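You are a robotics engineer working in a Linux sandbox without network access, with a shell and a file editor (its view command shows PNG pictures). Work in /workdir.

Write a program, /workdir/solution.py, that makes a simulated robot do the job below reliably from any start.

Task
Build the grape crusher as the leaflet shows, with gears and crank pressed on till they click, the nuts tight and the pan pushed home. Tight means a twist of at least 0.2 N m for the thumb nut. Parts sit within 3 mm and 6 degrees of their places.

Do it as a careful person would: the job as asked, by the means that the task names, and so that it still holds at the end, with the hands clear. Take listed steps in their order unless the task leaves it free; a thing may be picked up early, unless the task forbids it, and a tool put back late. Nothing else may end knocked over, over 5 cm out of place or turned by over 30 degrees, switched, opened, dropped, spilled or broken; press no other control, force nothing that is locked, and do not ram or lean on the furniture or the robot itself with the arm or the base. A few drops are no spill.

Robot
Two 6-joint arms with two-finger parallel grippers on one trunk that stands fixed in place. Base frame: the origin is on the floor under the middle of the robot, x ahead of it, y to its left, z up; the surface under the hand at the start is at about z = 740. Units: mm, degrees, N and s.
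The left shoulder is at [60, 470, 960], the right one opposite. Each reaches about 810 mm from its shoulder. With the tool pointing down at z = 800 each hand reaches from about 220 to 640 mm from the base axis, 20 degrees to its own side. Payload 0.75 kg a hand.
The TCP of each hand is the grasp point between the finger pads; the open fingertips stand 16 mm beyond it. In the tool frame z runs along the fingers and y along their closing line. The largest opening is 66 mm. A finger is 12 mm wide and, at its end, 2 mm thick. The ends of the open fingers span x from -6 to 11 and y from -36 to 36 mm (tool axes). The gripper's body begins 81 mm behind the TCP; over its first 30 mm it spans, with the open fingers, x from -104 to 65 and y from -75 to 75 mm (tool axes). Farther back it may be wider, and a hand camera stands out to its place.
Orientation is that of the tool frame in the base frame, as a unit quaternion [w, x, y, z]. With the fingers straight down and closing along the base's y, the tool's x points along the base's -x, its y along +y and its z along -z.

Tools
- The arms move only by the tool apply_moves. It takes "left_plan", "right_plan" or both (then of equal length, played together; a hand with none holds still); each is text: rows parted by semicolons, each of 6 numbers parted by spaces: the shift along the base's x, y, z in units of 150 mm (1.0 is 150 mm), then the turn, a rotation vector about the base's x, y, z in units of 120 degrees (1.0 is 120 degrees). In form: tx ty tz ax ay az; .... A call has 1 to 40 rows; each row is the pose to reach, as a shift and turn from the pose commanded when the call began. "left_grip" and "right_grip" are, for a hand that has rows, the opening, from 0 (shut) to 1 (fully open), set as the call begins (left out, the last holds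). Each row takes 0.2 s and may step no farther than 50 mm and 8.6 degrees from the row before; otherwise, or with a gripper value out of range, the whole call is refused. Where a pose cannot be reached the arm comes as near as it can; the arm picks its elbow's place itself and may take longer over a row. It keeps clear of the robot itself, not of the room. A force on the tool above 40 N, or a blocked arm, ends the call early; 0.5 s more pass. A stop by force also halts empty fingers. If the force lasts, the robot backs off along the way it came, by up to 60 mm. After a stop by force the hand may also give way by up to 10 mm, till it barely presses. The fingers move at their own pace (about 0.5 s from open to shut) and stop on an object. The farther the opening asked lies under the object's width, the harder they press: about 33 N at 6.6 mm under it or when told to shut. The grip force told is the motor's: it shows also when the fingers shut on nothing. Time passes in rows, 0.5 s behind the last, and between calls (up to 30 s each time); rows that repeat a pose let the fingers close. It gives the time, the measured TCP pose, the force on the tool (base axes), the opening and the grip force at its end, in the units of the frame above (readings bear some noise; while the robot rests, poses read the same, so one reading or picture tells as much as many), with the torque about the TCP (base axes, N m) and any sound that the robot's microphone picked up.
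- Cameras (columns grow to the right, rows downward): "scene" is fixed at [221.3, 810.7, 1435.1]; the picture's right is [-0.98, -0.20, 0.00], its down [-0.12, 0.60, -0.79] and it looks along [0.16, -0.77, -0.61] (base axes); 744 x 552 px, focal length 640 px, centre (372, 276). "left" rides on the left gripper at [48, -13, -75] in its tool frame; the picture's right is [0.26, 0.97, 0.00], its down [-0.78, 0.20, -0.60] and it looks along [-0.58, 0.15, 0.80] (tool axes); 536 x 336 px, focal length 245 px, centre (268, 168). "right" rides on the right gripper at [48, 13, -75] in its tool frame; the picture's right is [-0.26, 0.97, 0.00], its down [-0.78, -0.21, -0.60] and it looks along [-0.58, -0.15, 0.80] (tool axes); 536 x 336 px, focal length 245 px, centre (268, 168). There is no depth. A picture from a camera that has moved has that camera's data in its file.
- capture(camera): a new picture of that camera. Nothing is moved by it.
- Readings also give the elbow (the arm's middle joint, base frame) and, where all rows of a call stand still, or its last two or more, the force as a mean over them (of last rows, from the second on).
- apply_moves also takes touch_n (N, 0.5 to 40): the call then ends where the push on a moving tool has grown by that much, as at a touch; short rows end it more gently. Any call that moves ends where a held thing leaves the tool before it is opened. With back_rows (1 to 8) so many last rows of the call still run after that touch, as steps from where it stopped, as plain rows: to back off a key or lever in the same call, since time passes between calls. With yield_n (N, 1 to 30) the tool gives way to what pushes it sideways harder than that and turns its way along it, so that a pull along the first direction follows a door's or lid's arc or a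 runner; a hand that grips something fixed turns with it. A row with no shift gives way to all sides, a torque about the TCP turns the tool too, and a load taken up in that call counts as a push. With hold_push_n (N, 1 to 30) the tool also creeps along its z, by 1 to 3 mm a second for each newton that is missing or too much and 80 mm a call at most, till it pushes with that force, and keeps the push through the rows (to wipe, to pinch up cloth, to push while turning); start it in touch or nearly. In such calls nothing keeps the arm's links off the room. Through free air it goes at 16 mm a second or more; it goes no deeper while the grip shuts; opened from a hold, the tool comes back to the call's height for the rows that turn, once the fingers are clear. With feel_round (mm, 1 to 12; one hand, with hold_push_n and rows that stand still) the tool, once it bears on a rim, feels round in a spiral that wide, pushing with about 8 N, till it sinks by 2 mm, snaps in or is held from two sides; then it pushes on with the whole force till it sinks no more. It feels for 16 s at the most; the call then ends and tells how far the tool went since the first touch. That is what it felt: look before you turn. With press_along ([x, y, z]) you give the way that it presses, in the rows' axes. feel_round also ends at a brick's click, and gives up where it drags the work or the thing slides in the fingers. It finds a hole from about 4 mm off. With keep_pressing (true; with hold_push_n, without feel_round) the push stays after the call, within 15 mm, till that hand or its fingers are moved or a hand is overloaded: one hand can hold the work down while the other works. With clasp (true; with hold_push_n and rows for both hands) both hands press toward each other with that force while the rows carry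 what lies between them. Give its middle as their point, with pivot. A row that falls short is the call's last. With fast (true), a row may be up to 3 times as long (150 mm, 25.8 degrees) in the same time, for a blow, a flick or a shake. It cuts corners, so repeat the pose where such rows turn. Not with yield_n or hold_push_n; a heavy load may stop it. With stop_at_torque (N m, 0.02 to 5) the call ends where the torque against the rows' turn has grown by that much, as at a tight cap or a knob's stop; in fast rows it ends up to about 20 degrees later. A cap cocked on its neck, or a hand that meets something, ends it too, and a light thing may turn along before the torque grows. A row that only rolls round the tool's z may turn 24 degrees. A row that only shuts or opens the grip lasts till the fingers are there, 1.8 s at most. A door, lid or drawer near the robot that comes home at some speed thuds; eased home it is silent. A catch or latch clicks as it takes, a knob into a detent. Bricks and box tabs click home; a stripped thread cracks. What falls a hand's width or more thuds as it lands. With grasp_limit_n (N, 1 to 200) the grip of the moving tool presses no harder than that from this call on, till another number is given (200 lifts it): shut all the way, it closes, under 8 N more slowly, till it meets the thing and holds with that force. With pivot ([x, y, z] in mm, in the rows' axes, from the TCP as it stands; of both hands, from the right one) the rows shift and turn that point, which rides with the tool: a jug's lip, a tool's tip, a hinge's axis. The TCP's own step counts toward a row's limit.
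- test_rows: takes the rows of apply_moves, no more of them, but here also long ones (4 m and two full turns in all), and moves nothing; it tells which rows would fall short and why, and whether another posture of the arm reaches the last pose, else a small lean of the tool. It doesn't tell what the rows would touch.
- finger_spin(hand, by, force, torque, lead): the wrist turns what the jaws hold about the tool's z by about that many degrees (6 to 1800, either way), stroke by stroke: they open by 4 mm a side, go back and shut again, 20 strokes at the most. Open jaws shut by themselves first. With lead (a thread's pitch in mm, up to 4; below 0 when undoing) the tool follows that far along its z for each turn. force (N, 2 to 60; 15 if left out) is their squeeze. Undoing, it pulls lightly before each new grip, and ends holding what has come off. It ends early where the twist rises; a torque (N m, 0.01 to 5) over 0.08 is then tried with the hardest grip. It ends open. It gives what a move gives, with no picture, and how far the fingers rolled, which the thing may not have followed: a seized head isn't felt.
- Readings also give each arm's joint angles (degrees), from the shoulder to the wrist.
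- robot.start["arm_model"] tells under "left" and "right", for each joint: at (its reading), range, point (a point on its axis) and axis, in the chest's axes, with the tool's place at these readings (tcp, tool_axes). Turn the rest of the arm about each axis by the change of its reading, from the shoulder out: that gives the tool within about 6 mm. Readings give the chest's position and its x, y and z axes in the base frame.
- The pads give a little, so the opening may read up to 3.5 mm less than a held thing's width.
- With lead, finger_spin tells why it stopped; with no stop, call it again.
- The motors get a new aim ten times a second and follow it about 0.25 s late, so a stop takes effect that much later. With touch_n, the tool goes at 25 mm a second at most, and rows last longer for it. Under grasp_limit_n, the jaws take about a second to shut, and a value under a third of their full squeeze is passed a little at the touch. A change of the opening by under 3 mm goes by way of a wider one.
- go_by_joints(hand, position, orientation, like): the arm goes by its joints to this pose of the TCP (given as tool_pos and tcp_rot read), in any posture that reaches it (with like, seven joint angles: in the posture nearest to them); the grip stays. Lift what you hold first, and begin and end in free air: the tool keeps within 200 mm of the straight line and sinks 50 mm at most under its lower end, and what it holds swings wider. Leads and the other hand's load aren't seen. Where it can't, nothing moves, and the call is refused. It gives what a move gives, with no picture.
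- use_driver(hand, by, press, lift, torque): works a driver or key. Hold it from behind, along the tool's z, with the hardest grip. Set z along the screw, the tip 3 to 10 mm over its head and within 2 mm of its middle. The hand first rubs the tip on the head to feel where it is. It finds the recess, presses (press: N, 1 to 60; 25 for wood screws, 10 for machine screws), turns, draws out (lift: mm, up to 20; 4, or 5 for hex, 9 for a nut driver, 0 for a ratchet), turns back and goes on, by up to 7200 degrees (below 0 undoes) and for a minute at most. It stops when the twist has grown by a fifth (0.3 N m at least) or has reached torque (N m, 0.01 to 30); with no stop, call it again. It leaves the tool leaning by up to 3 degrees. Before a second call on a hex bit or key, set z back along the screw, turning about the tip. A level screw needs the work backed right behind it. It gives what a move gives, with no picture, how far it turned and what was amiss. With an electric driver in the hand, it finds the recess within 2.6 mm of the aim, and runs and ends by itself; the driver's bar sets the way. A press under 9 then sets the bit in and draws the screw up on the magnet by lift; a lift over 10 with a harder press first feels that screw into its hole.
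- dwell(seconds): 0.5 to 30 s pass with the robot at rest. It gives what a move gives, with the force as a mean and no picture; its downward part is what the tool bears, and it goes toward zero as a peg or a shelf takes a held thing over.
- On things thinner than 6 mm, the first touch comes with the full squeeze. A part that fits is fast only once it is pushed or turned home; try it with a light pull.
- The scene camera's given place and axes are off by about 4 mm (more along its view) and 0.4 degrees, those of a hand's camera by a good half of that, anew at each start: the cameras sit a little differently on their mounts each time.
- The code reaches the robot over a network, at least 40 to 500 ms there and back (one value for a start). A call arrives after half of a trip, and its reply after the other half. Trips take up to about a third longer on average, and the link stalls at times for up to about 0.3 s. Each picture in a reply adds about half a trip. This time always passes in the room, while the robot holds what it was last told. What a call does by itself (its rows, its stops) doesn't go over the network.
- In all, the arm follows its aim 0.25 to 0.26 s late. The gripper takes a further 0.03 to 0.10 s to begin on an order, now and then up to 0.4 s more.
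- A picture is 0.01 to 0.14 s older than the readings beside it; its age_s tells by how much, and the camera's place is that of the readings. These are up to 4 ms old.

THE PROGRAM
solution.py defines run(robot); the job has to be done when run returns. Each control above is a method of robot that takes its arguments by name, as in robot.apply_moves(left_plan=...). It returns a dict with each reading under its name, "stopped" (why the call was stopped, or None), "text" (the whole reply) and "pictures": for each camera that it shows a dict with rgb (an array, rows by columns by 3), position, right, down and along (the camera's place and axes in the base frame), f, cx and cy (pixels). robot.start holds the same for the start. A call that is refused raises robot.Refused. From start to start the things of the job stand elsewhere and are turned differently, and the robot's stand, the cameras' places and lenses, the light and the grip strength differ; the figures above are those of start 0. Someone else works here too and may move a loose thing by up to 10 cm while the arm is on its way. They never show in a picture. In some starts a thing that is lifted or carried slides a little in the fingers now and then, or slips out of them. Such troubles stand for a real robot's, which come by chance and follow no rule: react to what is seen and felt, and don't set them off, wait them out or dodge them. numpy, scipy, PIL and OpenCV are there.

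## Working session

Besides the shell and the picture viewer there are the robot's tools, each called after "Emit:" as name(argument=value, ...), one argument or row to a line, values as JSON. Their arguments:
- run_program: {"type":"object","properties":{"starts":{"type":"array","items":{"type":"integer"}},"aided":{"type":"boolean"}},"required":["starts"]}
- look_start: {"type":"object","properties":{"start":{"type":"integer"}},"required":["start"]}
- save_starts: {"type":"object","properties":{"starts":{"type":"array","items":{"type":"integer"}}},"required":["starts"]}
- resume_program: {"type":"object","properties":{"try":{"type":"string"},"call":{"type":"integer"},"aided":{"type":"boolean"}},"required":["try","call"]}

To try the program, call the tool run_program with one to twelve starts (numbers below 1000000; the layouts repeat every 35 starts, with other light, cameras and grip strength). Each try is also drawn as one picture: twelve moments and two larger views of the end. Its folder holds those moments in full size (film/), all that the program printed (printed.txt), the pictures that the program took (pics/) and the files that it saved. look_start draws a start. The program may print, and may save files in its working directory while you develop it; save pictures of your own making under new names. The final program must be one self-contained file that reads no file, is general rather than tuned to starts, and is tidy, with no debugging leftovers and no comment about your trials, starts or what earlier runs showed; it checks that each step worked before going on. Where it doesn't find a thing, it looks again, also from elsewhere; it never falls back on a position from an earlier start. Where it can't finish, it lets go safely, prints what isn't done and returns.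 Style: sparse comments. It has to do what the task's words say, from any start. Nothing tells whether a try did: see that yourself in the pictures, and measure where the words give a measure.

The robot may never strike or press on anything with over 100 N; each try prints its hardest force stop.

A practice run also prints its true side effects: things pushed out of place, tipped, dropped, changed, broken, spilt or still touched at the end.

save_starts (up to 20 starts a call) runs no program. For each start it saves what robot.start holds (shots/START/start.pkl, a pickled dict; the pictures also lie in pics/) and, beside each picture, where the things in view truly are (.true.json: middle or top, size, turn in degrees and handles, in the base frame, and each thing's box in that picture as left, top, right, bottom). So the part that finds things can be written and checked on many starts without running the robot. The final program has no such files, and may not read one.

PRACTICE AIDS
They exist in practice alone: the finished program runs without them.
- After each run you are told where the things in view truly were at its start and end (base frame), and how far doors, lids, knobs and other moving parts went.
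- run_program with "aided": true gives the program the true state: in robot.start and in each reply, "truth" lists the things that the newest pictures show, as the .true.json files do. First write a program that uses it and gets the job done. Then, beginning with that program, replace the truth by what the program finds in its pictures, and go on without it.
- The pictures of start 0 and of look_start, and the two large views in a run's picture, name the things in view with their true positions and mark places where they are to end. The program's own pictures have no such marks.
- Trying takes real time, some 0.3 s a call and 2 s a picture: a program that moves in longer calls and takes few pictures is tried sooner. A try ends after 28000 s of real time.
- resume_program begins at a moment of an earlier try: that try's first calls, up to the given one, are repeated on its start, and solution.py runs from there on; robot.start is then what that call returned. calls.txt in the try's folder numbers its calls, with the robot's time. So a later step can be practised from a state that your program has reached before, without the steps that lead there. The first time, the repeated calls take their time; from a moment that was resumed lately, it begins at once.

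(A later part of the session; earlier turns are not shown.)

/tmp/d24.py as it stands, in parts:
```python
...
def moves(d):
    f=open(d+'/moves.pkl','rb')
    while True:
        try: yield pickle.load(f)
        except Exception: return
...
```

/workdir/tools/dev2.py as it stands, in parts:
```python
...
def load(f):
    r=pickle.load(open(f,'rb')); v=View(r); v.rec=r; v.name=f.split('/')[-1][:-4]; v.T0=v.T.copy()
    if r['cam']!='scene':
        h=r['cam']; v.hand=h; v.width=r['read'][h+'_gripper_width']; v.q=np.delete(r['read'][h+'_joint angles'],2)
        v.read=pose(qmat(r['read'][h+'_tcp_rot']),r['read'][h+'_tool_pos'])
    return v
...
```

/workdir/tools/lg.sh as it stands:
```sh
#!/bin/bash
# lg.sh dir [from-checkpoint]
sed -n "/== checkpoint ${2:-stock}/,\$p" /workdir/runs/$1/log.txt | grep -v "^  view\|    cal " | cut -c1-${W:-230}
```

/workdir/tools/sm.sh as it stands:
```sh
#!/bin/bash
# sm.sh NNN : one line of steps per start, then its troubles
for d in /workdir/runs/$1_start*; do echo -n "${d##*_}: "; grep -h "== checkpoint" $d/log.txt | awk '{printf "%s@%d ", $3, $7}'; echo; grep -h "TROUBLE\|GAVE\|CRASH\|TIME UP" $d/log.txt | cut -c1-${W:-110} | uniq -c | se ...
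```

Emit:
run_program(
  starts=[43,50,53,54,56,57,58,59,64,65,68,69],
  aided=true,
)

```text
start 43: the program ran to its end; ended at 1292 s after 737 calls; force stops 0; side effects: none; picture: runs/039_start43/film.png
truly, at the start (base frame, mm): mash pan middle [387.0, 362.0, 773.0], turned 72.0 degrees; bearing block middle [311.0, 175.0, 748.0], turned 7.0 degrees; bearing block middle [311.0, 234.0, 748.0], turned 99.0 degrees; bearing block middle [672.0, 127.0, 748.0], turned 123.0 degrees; bearing block middle [374.0, 196.0, 759.0], turned -136.0 degrees; short shaft roller middle [455.0, -194.0, 776.0], turned -90.0 degrees; long shaft roller middle [444.0, -264.0, 776.0], turned -90.0 degrees; clamp bar middle [585.0, -346.0, 760.0], turned 88.0 degrees; clamp bar middle [692.0, -292.0, 747.0], turned -88.0 degrees; hopper middle [590.0, 349.0, 776.0], turned -57.0 degrees; gear middle [502.0, -330.0, 795.0], turned -90.0 degrees; gear middle [502.0, -394.0, 795.0], turned -90.0 degrees; crank middle [434.0, 175.0, 798.0], turned -88.0 degrees; thumb nut middle [713.0, -256.0, 748.0], turned 145.0 degrees; thumb nut middle [300.0, -203.0, 748.0], turned 22.0 degrees; thumb nut middle [373.0, -487.0, 748.0], turned 19.0 degrees
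truly, at the end (base frame, mm): mash pan middle [510.0, -1.0, 772.0], turned -89.0 degrees; short shaft roller middle [524.0, 20.0, 841.0], turned -90.0 degrees; long shaft roller middle [515.0, -22.0, 841.0], turned -90.0 degrees; clamp bar middle [479.0, -1.0, 856.0], turned -90.0 degrees; hopper middle [529.0, 0.0, 890.0], turned -90.0 degrees; gear middle [464.0, 20.0, 841.0], turned -90.0 degrees; gear middle [465.0, -22.0, 841.0], turned -90.0 degrees; crank middle [435.0, -24.0, 819.0], turned -90.0 degrees; thumb nut middle [713.0, -256.0, 748.0], turned 145.0 degrees; thumb nut middle [479.0, -81.0, 876.0], turned -68.0 degrees; thumb nut middle [373.0, -487.0, 748.0], turned 19.0 degrees; thumb nut middle [470.0, -336.0, 759.0], turned -178.0 degrees; cocktail napkin middle [455.0, 648.0, 755.0], its own corners [[432.0, 670.0, 744.0], [421.0, 770.0, 741.0], [444.0, 586.0, 773.0], [537.0, 602.0, 740.0]], 32% lying open; roller board middle [488.0, -294.0, 775.0], turned -90.0 degrees

start 50: the program ran to its end; ended at 234 s after 143 calls; force stops 0; side effects: crusher bush1 is still touched; picture: runs/039_start50/film.png
truly, at the start (base frame, mm): mash pan middle [433.0, 277.0, 773.0], turned 88.0 degrees; bearing block middle [492.0, 174.0, 759.0], turned 25.0 degrees; bearing block middle [375.0, 70.0, 756.0], turned 22.0 degrees; bearing block middle [498.0, 358.0, 748.0], turned 33.0 degrees; bearing block middle [348.0, 12.0, 748.0], turned 142.0 degrees; short shaft roller middle [518.0, -282.0, 776.0], turned -87.0 degrees; long shaft roller middle [512.0, -353.0, 776.0], turned -87.0 degrees; clamp bar middle [401.0, -363.0, 749.0], turned -87.0 degrees; clamp bar middle [755.0, -416.0, 750.0], turned -120.0 degrees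; hopper middle [676.0, 257.0, 776.0], turned 173.0 degrees; gear middle [574.0, -416.0, 795.0], turned -87.0 degrees; gear middle [577.0, -479.0, 795.0], turned -87.0 degrees; crank middle [460.0, 97.0, 798.0], turned -93.0 degrees; thumb nut middle [667.0, -462.0, 759.0], turned 59.0 degrees; thumb nut middle [668.0, -298.0, 759.0], turned -128.0 degrees; thumb nut middle [673.0, -369.0, 759.0], turned -83.0 degrees
truly, at the end (base frame, mm): mash pan middle [560.0, -100.0, 772.0], turned -90.0 degrees; bearing block middle [492.0, 174.0, 759.0], turned 25.0 degrees; bearing block middle [375.0, 69.0, 787.0], turned 37.0 degrees; bearing block middle [498.0, 358.0, 748.0], turned 33.0 degrees; bearing block middle [348.0, 12.0, 748.0], turned 142.0 degrees; short shaft roller middle [518.0, -282.0, 776.0], turned -87.0 degrees; long shaft roller middle [512.0, -353.0, 776.0], turned -87.0 degrees; clamp bar middle [401.0, -363.0, 749.0], turned -87.0 degrees; clamp bar middle [755.0, -416.0, 750.0], turned -120.0 degrees; hopper middle [676.0, 257.0, 776.0], turned 173.0 degrees; gear middle [574.0, -416.0, 795.0], turned -87.0 degrees; gear middle [577.0, -479.0, 795.0], turned -87.0 degrees; crank middle [460.0, 97.0, 798.0], turned -93.0 degrees; thumb nut middle [667.0, -462.0, 759.0], turned 59.0 degrees; thumb nut middle [668.0, -298.0, 759.0], turned -128.0 degrees; thumb nut middle [673.0, -369.0, 759.0], turned -83.0 degrees

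start 53: the program ran to its end; ended at 1766 s after 1111 calls; force stops 0; side effects: none; picture: runs/039_start53/film.png
truly, at the start (base frame, mm): mash pan middle [332.0, 435.0, 768.0], turned -160.0 degrees; bearing block middle [268.0, 88.0, 748.0], turned -115.0 degrees; bearing block middle [508.0, 111.0, 749.0], turned -63.0 degrees; bearing block middle [276.0, 26.0, 748.0], turned 102.0 degrees; bearing block middle [581.0, 117.0, 748.0], turned 21.0 degrees; short shaft roller middle [405.0, -244.0, 776.0], turned -90.0 degrees; long shaft roller middle [394.0, -314.0, 776.0], turned -90.0 degrees; clamp bar middle [528.0, -342.0, 760.0], turned -90.0 degrees; clamp bar middle [607.0, -359.0, 750.0], turned -69.0 degrees; hopper middle [539.0, 341.0, 776.0], turned 58.0 degrees; gear middle [453.0, -380.0, 795.0], turned -90.0 degrees; gear middle [453.0, -444.0, 795.0], turned -90.0 degrees; crank middle [343.0, 168.0, 798.0], turned -90.0 degrees; thumb nut middle [519.0, -485.0, 748.0], turned 29.0 degrees; thumb nut middle [365.0, -189.0, 748.0], turned 176.0 degrees; thumb nut middle [419.0, -489.0, 748.0], turned -30.0 degrees
truly, at the end (base frame, mm): mash pan middle [460.0, -51.0, 772.0], turned -90.0 degrees; bearing block middle [428.0, -30.0, 836.0], turned -90.0 degrees; bearing block middle [428.0, -71.0, 836.0], turned -90.0 degrees; short shaft roller middle [474.0, -29.0, 841.0], turned -90.0 degrees; long shaft roller middle [464.0, -71.0, 841.0], turned -90.0 degrees; clamp bar middle [527.0, -51.0, 856.0], turned 90.0 degrees; clamp bar middle [428.0, -50.0, 856.0], turned -90.0 degrees; hopper middle [478.0, -50.0, 890.0], turned -90.0 degrees; gear middle [414.0, -29.0, 841.0], turned -90.0 degrees;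 gear middle [414.0, -71.0, 841.0], turned -90.0 degrees; crank middle [343.0, 168.0, 798.0], turned -90.0 degrees; thumb nut middle [519.0, -485.0, 748.0], turned 29.0 degrees; thumb nut middle [528.0, -131.0, 876.0], turned 110.0 degrees; thumb nut middle [284.0, -135.0, 748.0], turned 18.0 degrees; crusher frame middle [465.0, -51.0, 811.0], turned -90.0 degrees; roller board middle [440.0, -343.0, 775.0], turned -90.0 degrees

start 54: the program ran to its end; ended at 586 s after 308 calls; force stops 0; side effects: none; picture: runs/039_start54/film.png
truly, at the start (base frame, mm): mash pan middle [402.0, 430.0, 773.0], turned -177.0 degrees; bearing block middle [326.0, 13.0, 748.0], turned -24.0 degrees; bearing block middle [300.0, 155.0, 748.0], turned -171.0 degrees; bearing block middle [478.0, 317.0, 759.0], turned -10.0 degrees; short shaft roller middle [448.0, -196.0, 776.0], turned -91.0 degrees; long shaft roller middle [437.0, -266.0, 776.0], turned -91.0 degrees; clamp bar middle [573.0, -326.0, 760.0], turned -91.0 degrees; clamp bar middle [612.0, -297.0, 760.0], turned -91.0 degrees; hopper middle [651.0, 316.0, 776.0], turned 176.0 degrees; gear middle [494.0, -333.0, 795.0], turned -91.0 degrees; gear middle [493.0, -397.0, 795.0], turned -91.0 degrees; crank middle [433.0, 246.0, 798.0], turned -93.0 degrees; thumb nut middle [591.0, -130.0, 748.0], turned -96.0 degrees; thumb nut middle [659.0, -253.0, 748.0], turned 90.0 degrees; thumb nut middle [375.0, -23.0, 748.0], turned -69.0 degrees; thumb nut middle [358.0, -341.0, 759.0], turned -14.0 degrees
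truly, at the end (base frame, mm): mash pan middle [510.0, 0.0, 772.0], turned -90.0 degrees; bearing block middle [578.0, -21.0, 836.0], turned 90.0 degrees; bearing block middle [578.0, 21.0, 836.0], turned -90.0 degrees; bearing block middle [478.0, 21.0, 836.0], turned 90.0 degrees; bearing block middle [667.0, 96.0, 748.0], turned -31.0 degrees; short shaft roller middle [448.0, -196.0, 776.0], turned -91.0 degrees; long shaft roller middle [437.0, -266.0, 776.0], turned -91.0 degrees; clamp bar middle [573.0, -326.0, 760.0], turned -91.0 degrees; clamp bar middle [612.0, -297.0, 760.0], turned -91.0 degrees; hopper middle [651.0, 316.0, 776.0], turned 176.0 degrees; gear middle [494.0, -333.0, 795.0], turned -91.0 degrees; gear middle [493.0, -397.0, 795.0], turned -91.0 degrees; crank middle [433.0, 246.0, 798.0], turned -93.0 degrees; thumb nut middle [591.0, -130.0, 748.0], turned -96.0 degrees; thumb nut middle [659.0, -253.0, 748.0], turned 90.0 degrees; thumb nut middle [369.0, -119.0, 748.0], turned 31.0 degrees

start 56: the program ran to its end; ended at 1721 s after 895 calls; force stops 0; side effects: none; picture: runs/039_start56/film.png
truly, at the start (base frame, mm): mash pan middle [396.0, 363.0, 773.0], turned -91.0 degrees; bearing block middle [674.0, 157.0, 748.0], turned -31.0 degrees; bearing block middle [379.0, 440.0, 748.0], turned 172.0 degrees; bearing block middle [294.0, 331.0, 749.0], turned 81.0 degrees; bearing block middle [319.0, 64.0, 748.0], turned 175.0 degrees; short shaft roller middle [451.0, -188.0, 776.0], turned -91.0 degrees; long shaft roller middle [439.0, -258.0, 776.0], turned -91.0 degrees; clamp bar middle [572.0, -289.0, 760.0], turned -91.0 degrees; clamp bar middle [615.0, -371.0, 760.0], turned -89.0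 degrees; hopper middle [549.0, 281.0, 776.0], turned -91.0 degrees; gear middle [494.0, -389.0, 795.0], turned -91.0 degrees; crank middle [389.0, 196.0, 798.0], turned -91.0 degrees; thumb nut middle [354.0, -341.0, 759.0], turned -6.0 degrees; thumb nut middle [404.0, -311.0, 759.0], turned -164.0 degrees; thumb nut middle [354.0, -476.0, 748.0], turned -90.0 degrees; thumb nut middle [416.0, -458.0, 748.0], turned 27.0 degrees
truly, at the end (base frame, mm): mash pan middle [511.0, 0.0, 772.0], turned -90.0 degrees; clamp bar middle [479.0, 0.0, 856.0], turned -90.0 degrees; clamp bar middle [579.0, 0.0, 856.0], turned -89.0 degrees; hopper middle [530.0, -1.0, 890.0], turned 90.0 degrees; gear middle [464.0, 21.0, 841.0], turned -90.0 degrees; crank middle [389.0, 196.0, 798.0], turned -91.0 degrees; thumb nut middle [354.0, -341.0, 759.0], turned -6.0 degrees; thumb nut middle [578.0, 80.0, 876.0], turned -76.0 degrees; thumb nut middle [354.0, -476.0, 748.0], turned -90.0 degrees; thumb nut middle [416.0, -458.0, 748.0], turned 27.0 degrees; crusher frame middle [516.0, 0.0, 811.0], turned -90.0 degrees; hopper board middle [464.0, 283.0, 787.0], turned -91.0 degrees; grape crusher leaflet middle [820.0, -22.0, 873.0], turned -92.0 degrees; roller board middle [484.0, -287.0, 775.0], turned -91.0 degrees

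start 57: the program ran to its end; ended at 1118 s after 604 calls; force stops 0; side effects: none; picture: runs/039_start57/film.png
truly, at the start (base frame, mm): mash pan middle [368.0, 446.0, 773.0], turned 42.0 degrees; bearing block middle [338.0, 101.0, 748.0], turned -55.0 degrees; bearing block middle [518.0, 251.0, 759.0], turned 64.0 degrees; bearing block middle [643.0, 334.0, 749.0], turned 89.0 degrees; bearing block middle [286.0, 178.0, 748.0], turned 158.0 degrees; short shaft roller middle [405.0, -144.0, 776.0], turned -90.0 degrees; long shaft roller middle [395.0, -214.0, 776.0], turned -90.0 degrees; clamp bar middle [495.0, -328.0, 760.0], turned 164.0 degrees; clamp bar middle [663.0, -236.0, 750.0], turned 18.0 degrees; hopper middle [593.0, 443.0, 776.0], turned -170.0 degrees; gear middle [453.0, -280.0, 795.0], turned -90.0 degrees; gear middle [453.0, -344.0, 795.0], turned -90.0 degrees; crank middle [401.0, 270.0, 798.0], turned -83.0 degrees; thumb nut middle [453.0, -87.0, 748.0], turned 90.0 degrees; thumb nut middle [327.0, -422.0, 748.0], turned 173.0 degrees; thumb nut middle [451.0, -421.0, 748.0], turned -134.0 degrees
truly, at the end (base frame, mm): mash pan middle [460.0, 49.0, 772.0], turned -90.0 degrees; short shaft roller middle [473.0, 70.0, 841.0], turned -90.0 degrees; long shaft roller middle [464.0, 28.0, 841.0], turned -90.0 degrees; clamp bar middle [428.0, 50.0, 856.0], turned 90.0 degrees; hopper middle [477.0, 51.0, 890.0], turned -90.0 degrees; gear middle [413.0, 71.0, 841.0], turned -90.0 degrees; gear middle [414.0, 28.0, 841.0], turned 89.0 degrees; crank middle [385.0, 27.0, 819.0], turned -90.0 degrees; thumb nut middle [528.0, -30.0, 876.0], turned -41.0 degrees; thumb nut middle [327.0, -422.0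, 748.0], turned 173.0 degrees; thumb nut middle [451.0, -421.0, 748.0], turned -134.0 degrees; thumb nut middle [283.0, -414.0, 748.0], turned 114.0 degrees; cocktail napkin middle [405.0, 698.0, 755.0], its own corners [[382.0, 720.0, 744.0], [371.0, 820.0, 741.0], [394.0, 636.0, 773.0], [487.0, 652.0, 740.0]], 32% lying open; hopper board middle [463.0, 367.0, 787.0], turned -83.0 degrees; roller board middle [439.0, -242.0, 775.0], turned -90.0 degrees

start 58: the program ran to its end; ended at 1795 s after 957 calls; force stops 0; side effects: none; picture: runs/039_start58/film.png
truly, at the start (base frame, mm): mash pan middle [302.0, 372.0, 770.0], turned -5.0 degrees; bearing block middle [660.0, 113.0, 748.0], turned -118.0 degrees; bearing block middle [360.0, 79.0, 748.0], turned 80.0 degrees; bearing block middle [402.0, 229.0, 759.0], turned -178.0 degrees; bearing block middle [301.0, 30.0, 748.0], turned -37.0 degrees; short shaft roller middle [463.0, -224.0, 776.0], turned -91.0 degrees; long shaft roller middle [452.0, -293.0, 776.0], turned -91.0 degrees; clamp bar middle [699.0, -345.0, 750.0], turned 4.0 degrees; clamp bar middle [651.0, -204.0, 757.0], turned -109.0 degrees; hopper middle [580.0, 342.0, 776.0], turned -176.0 degrees; gear middle [509.0, -360.0, 795.0], turned -91.0 degrees; gear middle [508.0, -424.0, 795.0], turned -91.0 degrees; crank middle [384.0, 171.0, 798.0], turned -92.0 degrees; thumb nut middle [377.0, -16.0, 748.0], turned 130.0 degrees; thumb nut middle [394.0, -133.0, 748.0], turned -157.0 degrees; thumb nut middle [549.0, -133.0, 748.0], turned 89.0 degrees
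truly, at the end (base frame, mm): mash pan middle [511.0, -1.0, 772.0], turned -90.0 degrees; long shaft roller middle [514.0, -21.0, 841.0], turned -90.0 degrees; clamp bar middle [479.0, 0.0, 856.0], turned 90.0 degrees; clamp bar middle [579.0, 0.0, 856.0], turned -90.0 degrees; hopper middle [529.0, 0.0, 890.0], turned 90.0 degrees; gear middle [464.0, 22.0, 841.0], turned -90.0 degrees; gear middle [464.0, -21.0, 841.0], turned 90.0 degrees; thumb nut middle [469.0, -158.0, 748.0], turned 120.0 degrees; thumb nut middle [394.0, -133.0, 748.0], turned -157.0 degrees; thumb nut middle [579.0, 80.0, 876.0], turned 48.0 degrees; crusher frame middle [516.0, 0.0, 811.0], turned -90.0 degrees; hopper board middle [460.0, 257.0, 787.0], turned -92.0 degrees; grape crusher leaflet middle [817.0, -39.0, 873.0], turned -87.0 degrees; roller board middle [496.0, -323.0, 775.0], turned -91.0 degrees

start 59: the program ran to its end; ended at 1524 s after 833 calls; force stops 0; side effects: none; picture: runs/039_start59/film.png
truly, at the start (base frame, mm): mash pan middle [468.0, 533.0, 769.0], turned 178.0 degrees; bearing block middle [359.0, 79.0, 748.0], turned 37.0 degrees; bearing block middle [412.0, 237.0, 748.0], turned 94.0 degrees; bearing block middle [470.0, 371.0, 759.0], turned -49.0 degrees; bearing block middle [353.0, 436.0, 759.0], turned -124.0 degrees; short shaft roller middle [441.0, -156.0, 776.0], turned -83.0 degrees; long shaft roller middle [440.0, -227.0, 776.0], turned -83.0 degrees; clamp bar middle [576.0, -238.0, 760.0], turned -83.0 degrees; clamp bar middle [687.0, -197.0, 750.0], turned -177.0 degrees; hopper middle [630.0, 367.0, 776.0], turned 166.0 degrees; crank middle [411.0, 296.0, 798.0], turned -97.0 degrees; thumb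 nut middle [363.0, -298.0, 759.0], turned -107.0 degrees; thumb nut middle [326.0, -120.0, 748.0], turned -20.0 degrees; thumb nut middle [407.0, -57.0, 748.0], turned -101.0 degrees; crusher frame middle [515.0, 50.0, 811.0], turned -90.0 degrees; hopper board middle [496.0, 374.0, 787.0], turned -97.0 degrees
truly, at the end (base frame, mm): mash pan middle [510.0, 50.0, 772.0], turned -90.0 degrees; short shaft roller middle [522.0, 70.0, 841.0], turned -90.0 degrees; long shaft roller middle [514.0, 28.0, 841.0], turned -90.0 degrees; clamp bar middle [479.0, 49.0, 856.0], turned -90.0 degrees; hopper middle [527.0, 50.0, 890.0], turned 90.0 degrees; gear middle [462.0, 70.0, 841.0], turned -90.0 degrees; gear middle [464.0, 28.0, 841.0], turned -90.0 degrees; crank middle [434.0, 19.0, 821.0], turned -90.0 degrees; thumb nut middle [521.0, -392.0, 748.0], turned 51.0 degrees; thumb nut middle [362.0, -298.0, 759.0], turned -107.0 degrees; thumb nut middle [326.0, -120.0, 748.0], turned -20.0 degrees; thumb nut middle [478.0, -30.0, 876.0], turned -87.0 degrees; cocktail napkin middle [455.0, 696.0, 754.0], its own corners [[432.0, 720.0, 744.0], [417.0, 821.0, 741.0], [447.0, 628.0, 773.0], [537.0, 652.0, 740.0]], 32% lying open; hopper board middle [496.0, 375.0, 787.0], turned -97.0 degrees

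start 64: the program ran to its end; ended at 543 s after 305 calls; force stops 0; side effects: none; picture: runs/039_start64/film.png
truly, at the start (base frame, mm): mash pan middle [345.0, 333.0, 773.0], turned -44.0 degrees; bearing block middle [307.0, -101.0, 748.0], turned 141.0 degrees; bearing block middle [623.0, -18.0, 748.0], turned 169.0 degrees; bearing block middle [303.0, 140.0, 749.0], turned -107.0 degrees; bearing block middle [418.0, 39.0, 748.0], turned 1.0 degrees; short shaft roller middle [455.0, -294.0, 776.0], turned -90.0 degrees; long shaft roller middle [445.0, -364.0, 776.0], turned -90.0 degrees; clamp bar middle [383.0, -590.0, 749.0], turned 144.0 degrees; clamp bar middle [696.0, -453.0, 750.0], turned 4.0 degrees; hopper middle [561.0, 303.0, 776.0], turned -96.0 degrees; gear middle [503.0, -430.0, 795.0], turned -90.0 degrees; gear middle [503.0, -494.0, 795.0], turned -90.0 degrees; crank middle [393.0, 133.0, 798.0], turned -96.0 degrees; thumb nut middle [561.0, -241.0, 748.0], turned 178.0 degrees; thumb nut middle [355.0, -205.0, 748.0], turned -26.0 degrees; thumb nut middle [662.0, -254.0, 748.0], turned -58.0 degrees
truly, at the end (base frame, mm): mash pan middle [510.0, -100.0, 772.0], turned -90.0 degrees; bearing block middle [578.0, -121.0, 836.0], turned 90.0 degrees; bearing block middle [623.0, -18.0, 748.0], turned 169.0 degrees; bearing block middle [478.0, -79.0, 836.0], turned -90.0 degrees; bearing block middle [578.0, -79.0, 836.0], turned 90.0 degrees; short shaft roller middle [455.0, -294.0, 776.0], turned -90.0 degrees; long shaft roller middle [445.0, -364.0, 776.0], turned -90.0 degrees; clamp bar middle [383.0, -590.0, 749.0], turned 144.0 degrees; clamp bar middle [696.0, -453.0, 750.0], turned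 4.0 degrees; hopper middle [561.0, 303.0, 776.0], turned -96.0 degrees; gear middle [503.0, -430.0, 795.0], turned -90.0 degrees; gear middle [503.0, -494.0, 795.0], turned -90.0 degrees; crank middle [393.0, 133.0, 798.0], turned -96.0 degrees; thumb nut middle [561.0, -241.0, 748.0], turned 178.0 degrees; thumb nut middle [355.0, -205.0, 748.0], turned -26.0 degrees; thumb nut middle [662.0, -254.0, 748.0], turned -58.0 degrees

start 65: the program ran to its end; ended at 837 s after 605 calls; force stops 0; side effects: crusher right tipped; crusher red gear is still touched; picture: runs/039_start65/film.png
truly, at the start (base frame, mm): mash pan middle [330.0, 272.0, 773.0], turned 180.0 degrees; bearing block middle [405.0, 410.0, 748.0], turned -76.0 degrees; bearing block middle [624.0, 43.0, 748.0], turned -165.0 degrees; bearing block middle [351.0, -65.0, 748.0], turned 65.0 degrees; bearing block middle [373.0, 92.0, 748.0], turned -163.0 degrees; short shaft roller middle [410.0, -232.0, 776.0], turned -90.0 degrees; long shaft roller middle [400.0, -302.0, 776.0], turned -90.0 degrees; clamp bar middle [506.0, -512.0, 749.0], turned 16.0 degrees; clamp bar middle [579.0, -379.0, 760.0], turned -143.0 degrees; hopper middle [528.0, 318.0, 776.0], turned -76.0 degrees; gear middle [458.0, -368.0, 795.0], turned -90.0 degrees; gear middle [459.0, -432.0, 795.0], turned -90.0 degrees; crank middle [366.0, 153.0, 798.0], turned -90.0 degrees; thumb nut middle [296.0, -81.0, 748.0], turned 76.0 degrees; thumb nut middle [277.0, -517.0, 748.0], turned -39.0 degrees; thumb nut middle [571.0, -274.0, 759.0], turned -177.0 degrees
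truly, at the end (base frame, mm): mash pan middle [471.0, 41.0, 772.0], turned -89.0 degrees; bearing block middle [439.0, 61.0, 836.0], turned 90.0 degrees; bearing block middle [439.0, 19.0, 836.0], turned 90.0 degrees; short shaft roller middle [484.0, 61.0, 841.0], turned -90.0 degrees; long shaft roller middle [474.0, 19.0, 841.0], turned -90.0 degrees; clamp bar middle [538.0, 40.0, 856.0], turned -90.0 degrees; clamp bar middle [439.0, 40.0, 856.0], turned -90.0 degrees; hopper middle [527.0, 344.0, 776.0], turned -76.0 degrees; gear middle [424.0, 60.0, 841.0], turned -90.0 degrees; gear middle [462.0, -217.0, 923.0], turned -107.0 degrees; crank middle [368.0, 181.0, 798.0], turned -89.0 degrees; thumb nut middle [307.0, -48.0, 748.0], turned 80.0 degrees; thumb nut middle [277.0, -517.0, 748.0], turned -39.0 degrees; thumb nut middle [251.0, -327.0, 748.0], turned 105.0 degrees; roller board middle [460.0, -149.0, 845.0], turned -90.0 degrees; crusher frame middle [476.0, 40.0, 811.0], turned -90.0 degrees

start 68: the program ran to its end; ended at 1728 s after 965 calls; force stops 0; side effects: none; picture: runs/039_start68/film.png
truly, at the start (base frame, mm): mash pan middle [370.0, 277.0, 773.0], turned -15.0 degrees; bearing block middle [401.0, 401.0, 748.0], turned -15.0 degrees; bearing block middle [363.0, 16.0, 748.0], turned 85.0 degrees; bearing block middle [339.0, -58.0, 748.0], turned 122.0 degrees; bearing block middle [550.0, 97.0, 756.0], turned -131.0 degrees; short shaft roller middle [455.0, -244.0, 776.0], turned -90.0 degrees; long shaft roller middle [445.0, -314.0, 776.0], turned -90.0 degrees; clamp bar middle [585.0, -368.0, 760.0], turned 93.0 degrees; clamp bar middle [513.0, -519.0, 749.0], turned -161.0 degrees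; hopper middle [622.0, 318.0, 776.0], turned -164.0 degrees; gear middle [503.0, -380.0, 795.0], turned -90.0 degrees; gear middle [503.0, -444.0, 795.0], turned -90.0 degrees; crank middle [429.0, 146.0, 798.0], turned -90.0 degrees; thumb nut middle [591.0, -187.0, 748.0], turned -121.0 degrees; thumb nut middle [653.0, -327.0, 748.0], turned 176.0 degrees; thumb nut middle [317.0, -417.0, 748.0], turned 21.0 degrees
truly, at the end (base frame, mm): mash pan middle [510.0, -49.0, 772.0], turned -90.0 degrees; short shaft roller middle [524.0, -29.0, 841.0], turned -90.0 degrees; long shaft roller middle [514.0, -70.0, 841.0], turned -90.0 degrees; clamp bar middle [578.0, -50.0, 856.0], turned 90.0 degrees; clamp bar middle [479.0, -49.0, 856.0], turned -90.0 degrees; hopper middle [529.0, -51.0, 890.0], turned 90.0 degrees; gear middle [464.0, -29.0, 841.0], turned -90.0 degrees; gear middle [464.0, -70.0, 841.0], turned -90.0 degrees; crank middle [429.0, 146.0, 798.0], turned -90.0 degrees; thumb nut middle [578.0, 30.0, 876.0], turned 111.0 degrees; thumb nut middle [653.0, -327.0, 748.0], turned 176.0 degrees; thumb nut middle [317.0, -417.0, 748.0], turned 21.0 degrees; thumb nut middle [327.0, -523.0, 748.0], turned -41.0 degrees; crusher frame middle [515.0, -50.0, 811.0], turned -90.0 degrees; hopper board middle [503.0, 234.0, 787.0], turned -90.0 degrees; grape crusher leaflet middle [819.0, -13.0, 873.0], turned -96.0 degrees

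start 69: the program ran to its end; ended at 1715 s after 1207 calls; force stops 0; side effects: none; picture: runs/039_start69/film.png
truly, at the start (base frame, mm): mash pan middle [341.0, 245.0, 773.0], turned -128.0 degrees; bearing block middle [358.0, -37.0, 748.0], turned -5.0 degrees; bearing block middle [279.0, -56.0, 748.0], turned -2.0 degrees; bearing block middle [415.0, 96.0, 759.0], turned 12.0 degrees; bearing block middle [479.0, -8.0, 749.0], turned -78.0 degrees; short shaft roller middle [402.0, -350.0, 776.0], turned -91.0 degrees; long shaft roller middle [391.0, -420.0, 776.0], turned -91.0 degrees; clamp bar middle [569.0, -568.0, 760.0], turned -175.0 degrees; clamp bar middle [585.0, -254.0, 749.0], turned 99.0 degrees; hopper middle [515.0, 217.0, 776.0], turned 71.0 degrees; gear middle [448.0, -486.0, 795.0], turned -91.0 degrees; gear middle [448.0, -550.0, 795.0], turned -91.0 degrees; crank middle [347.0, 70.0, 798.0], turned -98.0 degrees; thumb nut middle [434.0, -283.0, 748.0], turned -24.0 degrees; thumb nut middle [398.0, -504.0, 759.0], turned 93.0 degrees; thumb nut middle [292.0, -615.0, 748.0], turned 84.0 degrees
truly, at the end (base frame, mm): mash pan middle [461.0, -150.0, 772.0], turned -90.0 degrees; bearing block middle [429.0, -129.0, 836.0], turned 90.0 degrees; bearing block middle [429.0, -171.0, 836.0], turned 90.0 degrees; short shaft roller middle [474.0, -129.0, 841.0], turned -90.0 degrees; long shaft roller middle [465.0, -171.0, 841.0], turned -90.0 degrees; hopper middle [479.0, -150.0, 890.0], turned 91.0 degrees; gear middle [414.0, -129.0, 841.0], turned -90.0 degrees; gear middle [415.0, -171.0, 841.0], turned -90.0 degrees; crank middle [385.0, -174.0, 819.0], turned -90.0 degrees; thumb nut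 middle [434.0, -283.0, 748.0], turned -24.0 degrees; thumb nut middle [396.0, -503.0, 759.0], turned 92.0 degrees; thumb nut middle [292.0, -615.0, 748.0], turned 84.0 degrees; thumb nut middle [529.0, -231.0, 876.0], turned -69.0 degrees; crusher frame middle [466.0, -151.0, 811.0], turned -90.0 degrees; roller board middle [434.0, -448.0, 775.0], turned -91.0 degrees; cocktail napkin middle [405.0, 497.0, 755.0], its own corners [[382.0, 520.0, 744.0], [371.0, 620.0, 741.0], [397.0, 437.0, 774.0], [487.0, 452.0, 740.0]], 32% lying open
```

```bash
cd /workdir; W=140 tools/sm.sh 039; grep -h RSS runs/039*/log.txt | tr '\n' ' '
```

```text
start43: stock@111 pan@181 block1@258 block2@343 block3@400 block4@455 short@498 long@527 bar1@576 bar2@718 yellow@757 red@813 hopper@925 nut4@1235 crank@1273 lastcheck@1287 
start50: stock@70 pan@194 
    6 TROUBLE block1 no grasp gets a block to its place
    1 GAVE UP block1
    3 TROUBLE withdraw no grasp gets a block to its place
start53: stock@78 pan@331 block1@382 block2@548 block3@609 block4@684 short@724 long@761 bar1@818 bar2@1132 yellow@1168 red@1233 hopper@1465 nut2@1765 
    1 TROUBLE pan a pan does not go in
    2 TROUBLE bar2 a bar does not go in
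    1 TROUBLE hopper a hopper does not go in
start54: stock@91 pan@270 block1@362 block2@510 block3@559 
    1 TROUBLE block2 no hand reaches a block
    6 TROUBLE block4 no hand reaches a block
    1 GAVE UP block4
start56: stock@127 pan@273 block1@334 block2@434 block3@493 block4@594 short@636 long@679 bar1@731 bar2@1006 yellow@1063 red@1150 hopper@1221 nut1@1721 
    1 TROUBLE bar2 a pose is out of reach
    1 TROUBLE bar2 a bar does not go in
    1 TROUBLE hopper a hopper was not where it had been seen
start57: stock@82 pan@187 block1@223 block2@265 block3@298 block4@439 short@477 long@505 bar1@564 bar2@598 yellow@632 red@672 hopper@725 nut2@1068 crank@1105 lastcheck@1113 
start58: stock@141 pan@408 block1@471 block2@570 block3@622 block4@929 short@974 long@1010 bar1@1054 bar2@1124 yellow@1159 red@1294 hopper@1348 nut1@1795 
    1 TROUBLE pan a pan does not go in
    1 TROUBLE pan a pan has gone astray
    1 TROUBLE block2 the fingers did not close on a block as they should
    3 TROUBLE block4 the fingers did not close on a block as they should
    1 TROUBLE block4 a block does not go in
    1 TROUBLE red the red gear does not click
start59: stock@92 pan@232 block1@319 block2@373 block3@420 block4@460 short@531 long@569 bar1@617 bar2@706 yellow@751 red@1043 hopper@1092 nut4@1463 crank@1507 lastcheck@1517 
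    1 TROUBLE short a short roller has gone astray
    1 TROUBLE red the red gear does not click
    1 TROUBLE red a red gear does not go in
start64: stock@114 pan@248 block1@355 block2@385 block3@524 
    1 TROUBLE block3 no hand reaches a block
    6 TROUBLE block4 no hand reaches a block
    1 GAVE UP block4
start65: stock@72 pan@234 block1@276 block2@342 block3@395 block4@478 short@511 long@539 bar1@584 bar2@777 yellow@810 
    1 TROUBLE bar2 a bar does not go in
    1 TROUBLE red the right arm was stopped on its way: stopped in row 13 (right hand): the arm was blocked; the commanded pose is now the measure
    1 TROUBLE red the right arm was stopped on its way: stopped in row 7 (right hand): the arm was blocked (hand on something outside); the comman
    1 TROUBLE red the right arm was stopped on its way: stopped in row 6 (right hand): the arm was blocked (hand on something outside); the comman
    1 TROUBLE red the right arm was stopped on its way: stopped in row 10 (right hand): the arm was blocked (hand on something outside); the comma
    2 TROUBLE red no grasp gets a red gear to its place
    1 GAVE UP red
    3 TROUBLE withdraw no grasp gets a red gear to its place
start68: stock@151 pan@300 block1@491 block2@537 block3@593 block4@672 short@714 long@747 bar1@804 bar2@1117 yellow@1152 red@1212 hopper@1292 nut1@1728 
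    1 TROUBLE block1 a block was not where it had been seen
    1 TROUBLE block1 a block has moved
    1 TROUBLE block3 a block was not where it had been seen
    2 TROUBLE bar2 a bar does not go in
start69: stock@69 pan@177 block1@251 block2@309 block3@436 block4@507 short@538 long@564 bar1@801 bar2@955 yellow@1132 red@1171 hopper@1383 nut2@1679 crank@1714 
    1 TROUBLE block1 a block was not where it had been seen
    1 TROUBLE block3 a block has gone astray
    2 TROUBLE bar1 a bar does not go in
    1 TROUBLE bar2 a bar does not go in
    2 TROUBLE yellow a yellow gear does not go in
    1 TROUBLE hopper a hopper does not go in
RSS 209 cpu 105.65 RSS 205 cpu 47.84 RSS 206 cpu 127.07 RSS 207 cpu 83.01 RSS 215 cpu 118.02 RSS 208 cpu 126.72 RSS 206 cpu 136.78 RSS 211 cpu 105.98 RSS 208 cpu 90.39 RSS 208 cpu 68.31 RSS 209 cpu 131.48 RSS 206 cpu 111.27 
```

```bash
cd /workdir && W=200 tools/lg.sh 039_start50 pan | head -24; echo; W=220 tools/lg.sh 039_start65 yellow | head -40
```

```text
== checkpoint pan call 124 t 194.10
  inspect ('block',) [368.63  69.36 755.63] -> block [370.17  68.2  758.12] [-0.18 -0.52  0.84] 0.62 0.79 clue 1.00 
  best_plan block loose [370.17  68.2  758.12] 10.78 [('start:r/w27/l45/tw12', 'goal:r/w27/l48')] 
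  close_on block width 27.00 of 27.80 miss [ 1.16  1.42 -0.15] 
    hold block sup 0.76 size 345 change [ 2.45 -7.87 -1.62  1.03  0.85 -1.77] width 27.00
  best_plan block held [370.65  68.1  760.53] inf [] 
TROUBLE block1 no grasp gets a block to its place
  regain done t 221.10 
  best_plan block held [370.65  68.1  760.53] inf [] 
TROUBLE block1 no grasp gets a block to its place
  regain done t 221.10 
  best_plan block held [370.65  68.1  760.53] inf [] 
TROUBLE block1 no grasp gets a block to its place
  regain done t 221.10 
  best_plan block held [370.65  68.1  760.53] inf [] 
TROUBLE block1 no grasp gets a block to its place
  regain done t 221.10 
  best_plan block held [370.65  68.1  760.53] inf [] 
TROUBLE block1 no grasp gets a block to its place
  regain done t 221.10 
  best_plan block held [370.65  68.1  760.53] inf [] 
TROUBLE block1 no grasp gets a block to its place
GAVE UP block1
  best_plan block held [370.65  68.1  760.53] inf [] 

== checkpoint yellow call 586 t 810.00
  best_plan red gear loose [ 455.68 -433.82  795.3 ] 4.67 [('start:r/w45/l48', 'goal:r/w45/l63')] 
  close_on red gear width 44.00 of 45.40 miss [ 0.76 -0.54  0.49] 
  best_plan red gear held [ 454.5  -433.1   794.71] 3.85 [('start:r/w45/l25', 'goal:r/w45/l63')] 
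  STOP apply_moves stopped in row 13 (right hand): the arm was blocked; the commanded pose is now the measured one
TROUBLE red the right arm was stopped on its way: stopped in row 13 (right hand): the arm was blocked; the commanded pose is now the measured one
  regain done t 828.70 
  best_plan red gear held [ 454.5  -433.1   794.71] 6.10 [('start:r/w45/l24', 'goal:r/w45/l63')] 
  STOP apply_moves stopped in row 7 (right hand): the arm was blocked (hand on something outside); the commanded pose is now the measured one
TROUBLE red the right arm was stopped on its way: stopped in row 7 (right hand): the arm was blocked (hand on something outside); the commanded pose is now the measured one
  regain done t 830.90 
  best_plan red gear held [ 454.5  -433.1   794.71] 9.01 [('start:r/w45/l24', 'goal:r/w45/l63')] 
  STOP apply_moves stopped in row 6 (right hand): the arm was blocked (hand on something outside); the commanded pose is now the measured one
TROUBLE red the right arm was stopped on its way: stopped in row 6 (right hand): the arm was blocked (hand on something outside); the commanded pose is now the measured one
  regain done t 833.00 
  best_plan red gear held [ 454.5  -433.1   794.71] 12.12 [('start:r/w45/l24', 'goal:r/w45/l63')] 
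  STOP apply_moves stopped in row 10 (right hand): the arm was blocked (hand on something outside); the commanded pose is now the measured one
TROUBLE red the right arm was stopped on its way: stopped in row 10 (right hand): the arm was blocked (hand on something outside); the commanded pose is now the measured one
    hold red gear sup 0.84 size 765 change [ 2.81  1.57 -2.35  1.17 -0.2   1.21] width 44.00
  regain done t 836.10 
  best_plan red gear held [ 454.5  -433.1   794.71] inf [] 
TROUBLE red no grasp gets a red gear to its place
  regain done t 836.10 
  best_plan red gear held [ 454.5  -433.1   794.71] inf [] 
TROUBLE red no grasp gets a red gear to its place
GAVE UP red
  best_plan red gear held [ 454.5  -433.1   794.71] inf [] 
TROUBLE withdraw no grasp gets a red gear to its place
  regain done t 836.10 
  best_plan red gear held [ 454.5  -433.1   794.71] inf [] 
TROUBLE withdraw no grasp gets a red gear to its place
  regain done t 836.10 
  best_plan red gear held [ 454.5  -433.1   794.71] inf [] 
TROUBLE withdraw no grasp gets a red gear to its place
RSS 208 cpu 68.31
```

View /workdir/runs/039_start65/film.png

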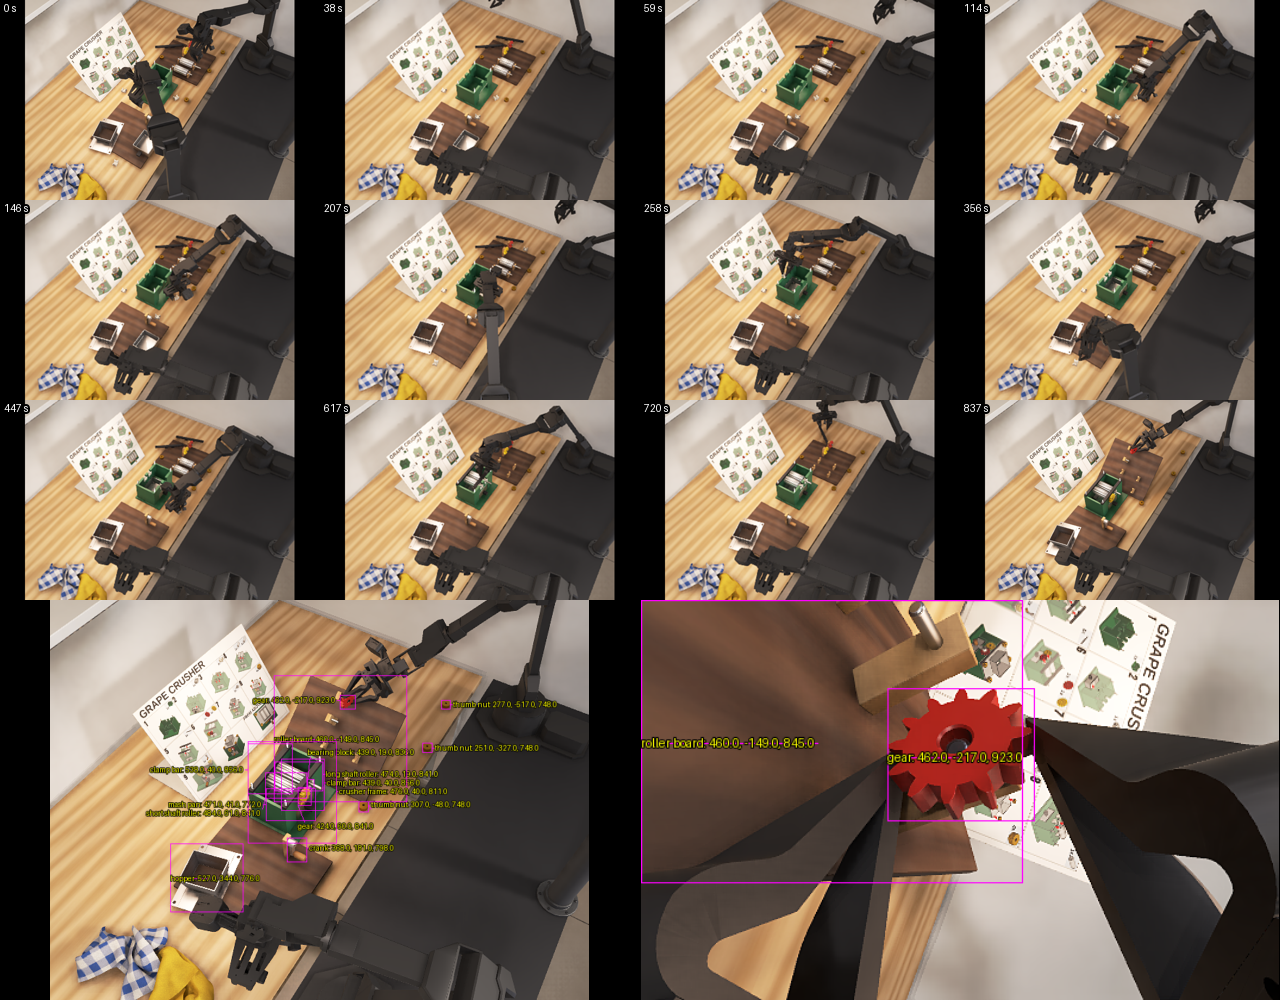

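```bash
cd /workdir && sed -n "/== checkpoint yellow/,\$p" runs/039_start65/log.txt | head -14 | cut -c1-200; cat tools/sv.py | head -30; cat src/b_models.py; python - <<'E'
import pickle,numpy as np
np.set_printoptions(precision=1,suppress=True,linewidth=200)
f=open('/workdir/runs/039_start65/moves.pkl','rb')
while True:
    try: m=pickle.load(f)
    except EOFError: break
    if 586<m['n']<598: print(m['n'],m['h'],len(m['aims']),m['F'],m['M'],m['held'],m['width'],m['q']-m['aim'],m['stop'])
E
```

```text
== checkpoint yellow call 586 t 810.00
  best_plan red gear loose [ 455.68 -433.82  795.3 ] 4.67 [('start:r/w45/l48', 'goal:r/w45/l63')] 
  view 137 right t 818.90 call 589
    cal roller board sup 0.83 size 1213 strain 0.19 [-0.04  0.01 -0.03 -0.08  0.01 -0.1 ]
  close_on red gear width 44.00 of 45.40 miss [ 0.76 -0.54  0.49] 
  view 138 right t 825.20 call 594
  best_plan red gear held [ 454.5  -433.1   794.71] 3.85 [('start:r/w45/l25', 'goal:r/w45/l63')] 
  STOP apply_moves stopped in row 13 (right hand): the arm was blocked; the commanded pose is now the measured one
TROUBLE red the right arm was stopped on its way: stopped in row 13 (right hand): the arm was blocked; the commanded pose is now the measured one
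  view 139 right t 828.70 call 596
  regain done t 828.70 
  best_plan red gear held [ 454.5  -433.1   794.71] 6.10 [('start:r/w45/l24', 'goal:r/w45/l63')] 
  STOP apply_moves stopped in row 7 (right hand): the arm was blocked (hand on something outside); the commanded pose is now the measured one
TROUBLE red the right arm was stopped on its way: stopped in row 7 (right hand): the arm was blocked (hand on something outside); the commanded pose is now the measured one
"sv.py dir n1 n2 ... : sheet of saved views with the believed things drawn"
exec(open('/workdir/tools/dev2.py').read())
d=sys.argv[1]; ims=[]; plain='-p' in sys.argv; s=float(os.environ.get('S',1.3))
ALL={**SHAPES,**FIXTURES,'leaflet':LEAFLET}
for n in [a for a in sys.argv[2:] if a!='-p']:
    v=loadv('/workdir/runs/%s/v%03d.pkl'%(d,int(n))); r=v.rec
    items=[(ALL[k],T) for k,st,T in r['things'] if st!='held' and k in SHAPES]
    if r['hold']: items.append((SHAPES[r['hold'][0]],v.cal.tool(v.hand,v.q)@r['hold'][1]))
    im=cv2.resize(v.rgb,None,fx=s,fy=s,interpolation=cv2.INTER_CUBIC)
    if not plain:
        for sh,T in items:
            i,_=sh.seen(put(inv(T),v.eye)); P=put(T,sh.P[i]); P=P[put(inv(v.T),P)[:,2]>10]
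            for u,w in (v.project(P)+.5)*s-.5:
                if 0<=u<im.shape[1]-1 and 0<=w<im.shape[0]-1: im[int(round(w)),int(round(u))]=(255,0,255)
    im=np.ascontiguousarray(im[::-1,::-1]); cv2.putText(im,str(n),(5,20),0,.6,(255,255,0),2); ims.append(im)
c=int(os.environ.get('C',2))
while len(ims)%c: ims.append(ims[0]*0)
Image.fromarray(np.vstack([np.hstack(ims[i:i+c]) for i in range(0,len(ims),c)])).save('/tmp/o.png')


# ---------------------------------------------------------------- shapes (x away from the robot, y to its left, as built in)

def frame_shape():
    S = [box(-92, 66, -100, 100, 0, 9), box(44, 56, -92, 92, 9, 87), box(-56, -44, -92, 92, 57, 87)]
    for s in (-1, 1):
        for t in (-1, 1):
            S.append(prism([(t * 92, 87), (t * 31.5, 87), (t * 31.5, 112.5), (t * 32.7, 115), (t * 92, 115)], 0, s * 44, s * 56))
            S.append(cyl(2, np.array([s * 50, t * 80, 0]), 2.8, 115, 142, 16))
        S.append(prism([(-10.5, 87), (10.5, 87), (10.5, 112.5), (9.3, 115), (-9.3, 115), (-10.5, 112.5)], 0, s * 44, s * 56))
        S.append(prism([(-56, s * 92), (-56, s * 47.5), (-53, s * 45.5), (-44, s * 45.5), (-44, s * 92)], 2, 9, 57))
        S += [box(-44, 44, s * 92, s * 84, 9, 115), box(-44, 44, s * 45.5, s * 51, 9, 57)]
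    return Shape(S, 4)


def finger_shape():
    blade = [(x, y, 16) for x in (8.36, -1.54) for y in (-0.12, 1.17)]
    blade += [(21.75, 5.87, -54), (-26.95, 7, -54), (18.98, 23.89, -36.52), (-19.61, 23.89, -36.52), (21.75, 24.83, -54), (-26.95, 24.83, -54)]
    return Shape([np.array(blade), cyl(1, np.array([18.8, 0, -49.7]), 8.3, 6.2, 26, 18), box(-18, 19.2, 7.3, 25.7, -81, -54)], 2)


def roller_board_shape():
    S = [box(-119.7, 179.5, -227.3, 31.7, 0, 10.5)]
    for x, y in itertools.product((-50, 50), (0, -70)):
        S.append(box(x - 4, x + 4, y - 14, y + 14, 10.5, 30))
        S += [prism([(y + t * 14, 30), (y + t * 5.6, 30), (y + t * 5.6, 36), (y + t * 7.8, 40.7), (y + t * 14, 40.7)], 0, x - 4, x + 4) for t in (-1, 1)]
    for y in (-136.1, -200.1):
        S += [box(50.3, 61.7, y - 10.8, y + 10.8, 10.5, 69.5), cyl(0, np.array([0, y, 56.3]), 3.3, 30.5, 50.3, 12)]
    return Shape(S, 4)


def hopper_board_shape():
    return Shape([box(-76, 223.3, -41.7, 217.5, 0, 10.5), box(23.6, 35.3, -10.8, 10.8, 10.5, 95), cyl(0, Z * 82, 3.3, 2, 23.6, 12)], 4)


def leaflet_shape():
    shape = Shape([prism([(0, 4), (150, 264), (190, 4)], 1, -211, 211)], 8)
    shape.keep(shape.P[:, 0] < shape.P[:, 2] * 0.577)
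    return shape


def pan_shape():
    S = [box(-48, 48, -42.4, 42.4, -21.6, -19.6), box(-73.6, -49.8, -8, 8, -7, 7)]
    for s in (-1, 1):
        S += [box(s * 47.8, s * 49.8, -40.4, 40.4, -21.6, 21.6), box(-45.8, 45.8, s * 42.4, s * 44.4, -21.6, 21.6)]
        S += [prism(np.array([(49.8, 40.4), (48.6, 43.2), (45.8, 44.4), (45.8, 42.4), (47.8, 40.4)]) * [s, t], 2, -21.6, 21.6) for t in (-1, 1)]
    return Shape(S, 3)


def hopper_shape():
    S, rims = [], ((38.6, 33.1, 1.7), (44.8, 42, 47.8))
    for s in (-1, 1):
        S += [box(s * 38.6, s * 57, -90.2, 90.2, 0, 1.7), box(-38.6, 38.6, s * 33.1, s * 90.2, 0, 1.7)]
        S.append(np.array([(s * (x + d), t * (y + d), z) for x, y, z in rims for d in (0, 1.7) for t in (-1, 1)]))
        S.append(np.array([(t * (x + d), s * (y + d), z) for x, y, z in rims for d in (0, 1.7) for t in (-1, 1)]))
    return Shape(S, 3, [(ring(2, np.array([x, y, 1.7]), 3.7, 12), Z) for x, y in STUDS])


def block_shape():
    S = [box(-9, 9, -10, 10, -8.3, -0.9)]
    for s in (-1, 1):
        S.append(prism([(s * 10, -0.9), (s * 5.4, -0.9), (s * 5.4, 4.8), (s * 10, 8.3)], 0, -9, 9))
        S += [box(t * 9, t * 6.4, s * 10, s * 13.9, -8.3, 8.3) for t in (-1, 1)]
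    return Shape(S, 1.5)


def roller_shape(tip, radius):
    o = np.zeros(3)
    return Shape([cyl(0, o, 19.6, -39.6, 39.6, 32), cyl(0, o, 5, -60.3, 60, 16), cyl(0, o, radius, -tip, -60.3, 16)], 3)


def bar_shape():
    holes = [(ring(2, np.array([0, y, z]), 3.6, 12), n) for y in (-80, 80) for z, n in ((9, Z), (0.5, -Z))]
    shape = Shape([box(-7, 7, -90, 90, 0.5, 9)] + [box(-5.4, 5.4, s * 11.4, s * 30.7, -9, 0.5) for s in (-1, 1)], 3, holes)
    shape.length[np.abs(shape.P[:, 1]) > 75] *= 2.5
    return shape


def gear_shape(bore):
    tooth = prism([(16.8, 2.9), (21, 1.7), (23.4, 0.8), (23.4, -0.8), (21, -1.7), (16.8, -2.9)], 0, -5.35, 5.35)
    S = [cyl(0, np.zeros(3), 17.8, -5.35, 5.35)] + [tooth @ rot(X, 30 * k).T for k in range(12)]
    return Shape(S, 2.5, [(ring(0, s * 5.35 * X, bore, 16), s * X) for s in (-1, 1)])


def crank_shape():
    knob = np.vstack([cyl(0, Z * -46.3, 8.7, -30.2, -8.8, 16), cyl(0, Z * -46.3, 7, -35.2, -2.8, 16)])
    S = [cyl(0, np.zeros(3), 10.6, -9.2, 9.2), box(-2.8, 4.8, -6.6, 6.6, -51.2, 0), knob]
    return Shape(S, 2, [(ring(0, s * 9.2 * X, 6, 16), s * X) for s in (-1, 1)])


def nut_shape():
    o = np.zeros(3)
    return Shape([cyl(2, o, 12.9, -3, 8), cyl(2, o, 6.5, -8, -3, 16)], 2, [(ring(2, s * 8 * Z, 3, 12), s * Z) for s in (-1, 1)])


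STUDS = list(itertools.product((50, -50), (80, -80)))
FRAME, FINGER, LEAFLET = frame_shape(), finger_shape(), leaflet_shape()
FIXTURES = {'frame': FRAME, 'roller board': roller_board_shape(), 'hopper board': hopper_board_shape()}
SHAPES = {'pan': pan_shape(), 'hopper': hopper_shape(), 'block': block_shape(), 'bar': bar_shape(), 'nut': nut_shape(),
          'short roller': roller_shape(70.3, 4.1), 'long roller': roller_shape(90.5, 4.8),
          'yellow gear': gear_shape(5), 'red gear': gear_shape(5.9), 'crank': crank_shape()}
588 right 34 [ 0.  -1.   1.1] [-0.1 -0.1  0. ] None 66.0 [ 0.4  0.4  0.1 -0.1 -0.2 -0.5] None
590 right 6 [-2.6  0.5  2.2] [0.  0.1 0. ] None 66.0 [ 0.   0.4  0.8 -0.2 -0.2  0.3] None
591 right 2 [-3.8  0.4  1.3] [ 0.1 -0.1  0.1] None 66.0 [-0.1  0.3  0.7 -0.3 -0.2 -0. ] None
592 right 1 [-3.9 -0.1  2.7] [ 0.  -0.1  0. ] None 44.0 [-0.1  0.3  0.7 -0.2 -0.2  0.2] None
593 right 5 [ 5.2 -0.4 -5. ] [-0.  0.  0.] red gear 44.0 [ 0.4  1.6 -0.2  0.  -0.5  0.3] None
595 right 22 [-0.2 -0.1 -3.1] [-0.   0.1 -0.1] red gear 44.0 [0. 0. 0. 0. 0. 0.] stopped in row 13 (right hand): the arm was blocked; the commanded pose is now the measured one
597 right 13 [ 1.2  0.4 -3.5] [ 0.  -0.1  0. ] red gear 44.0 [0. 0. 0. 0. 0. 0.] stopped in row 7 (right hand): the arm was blocked (hand on something outside); the commanded pose is now the measured one
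```

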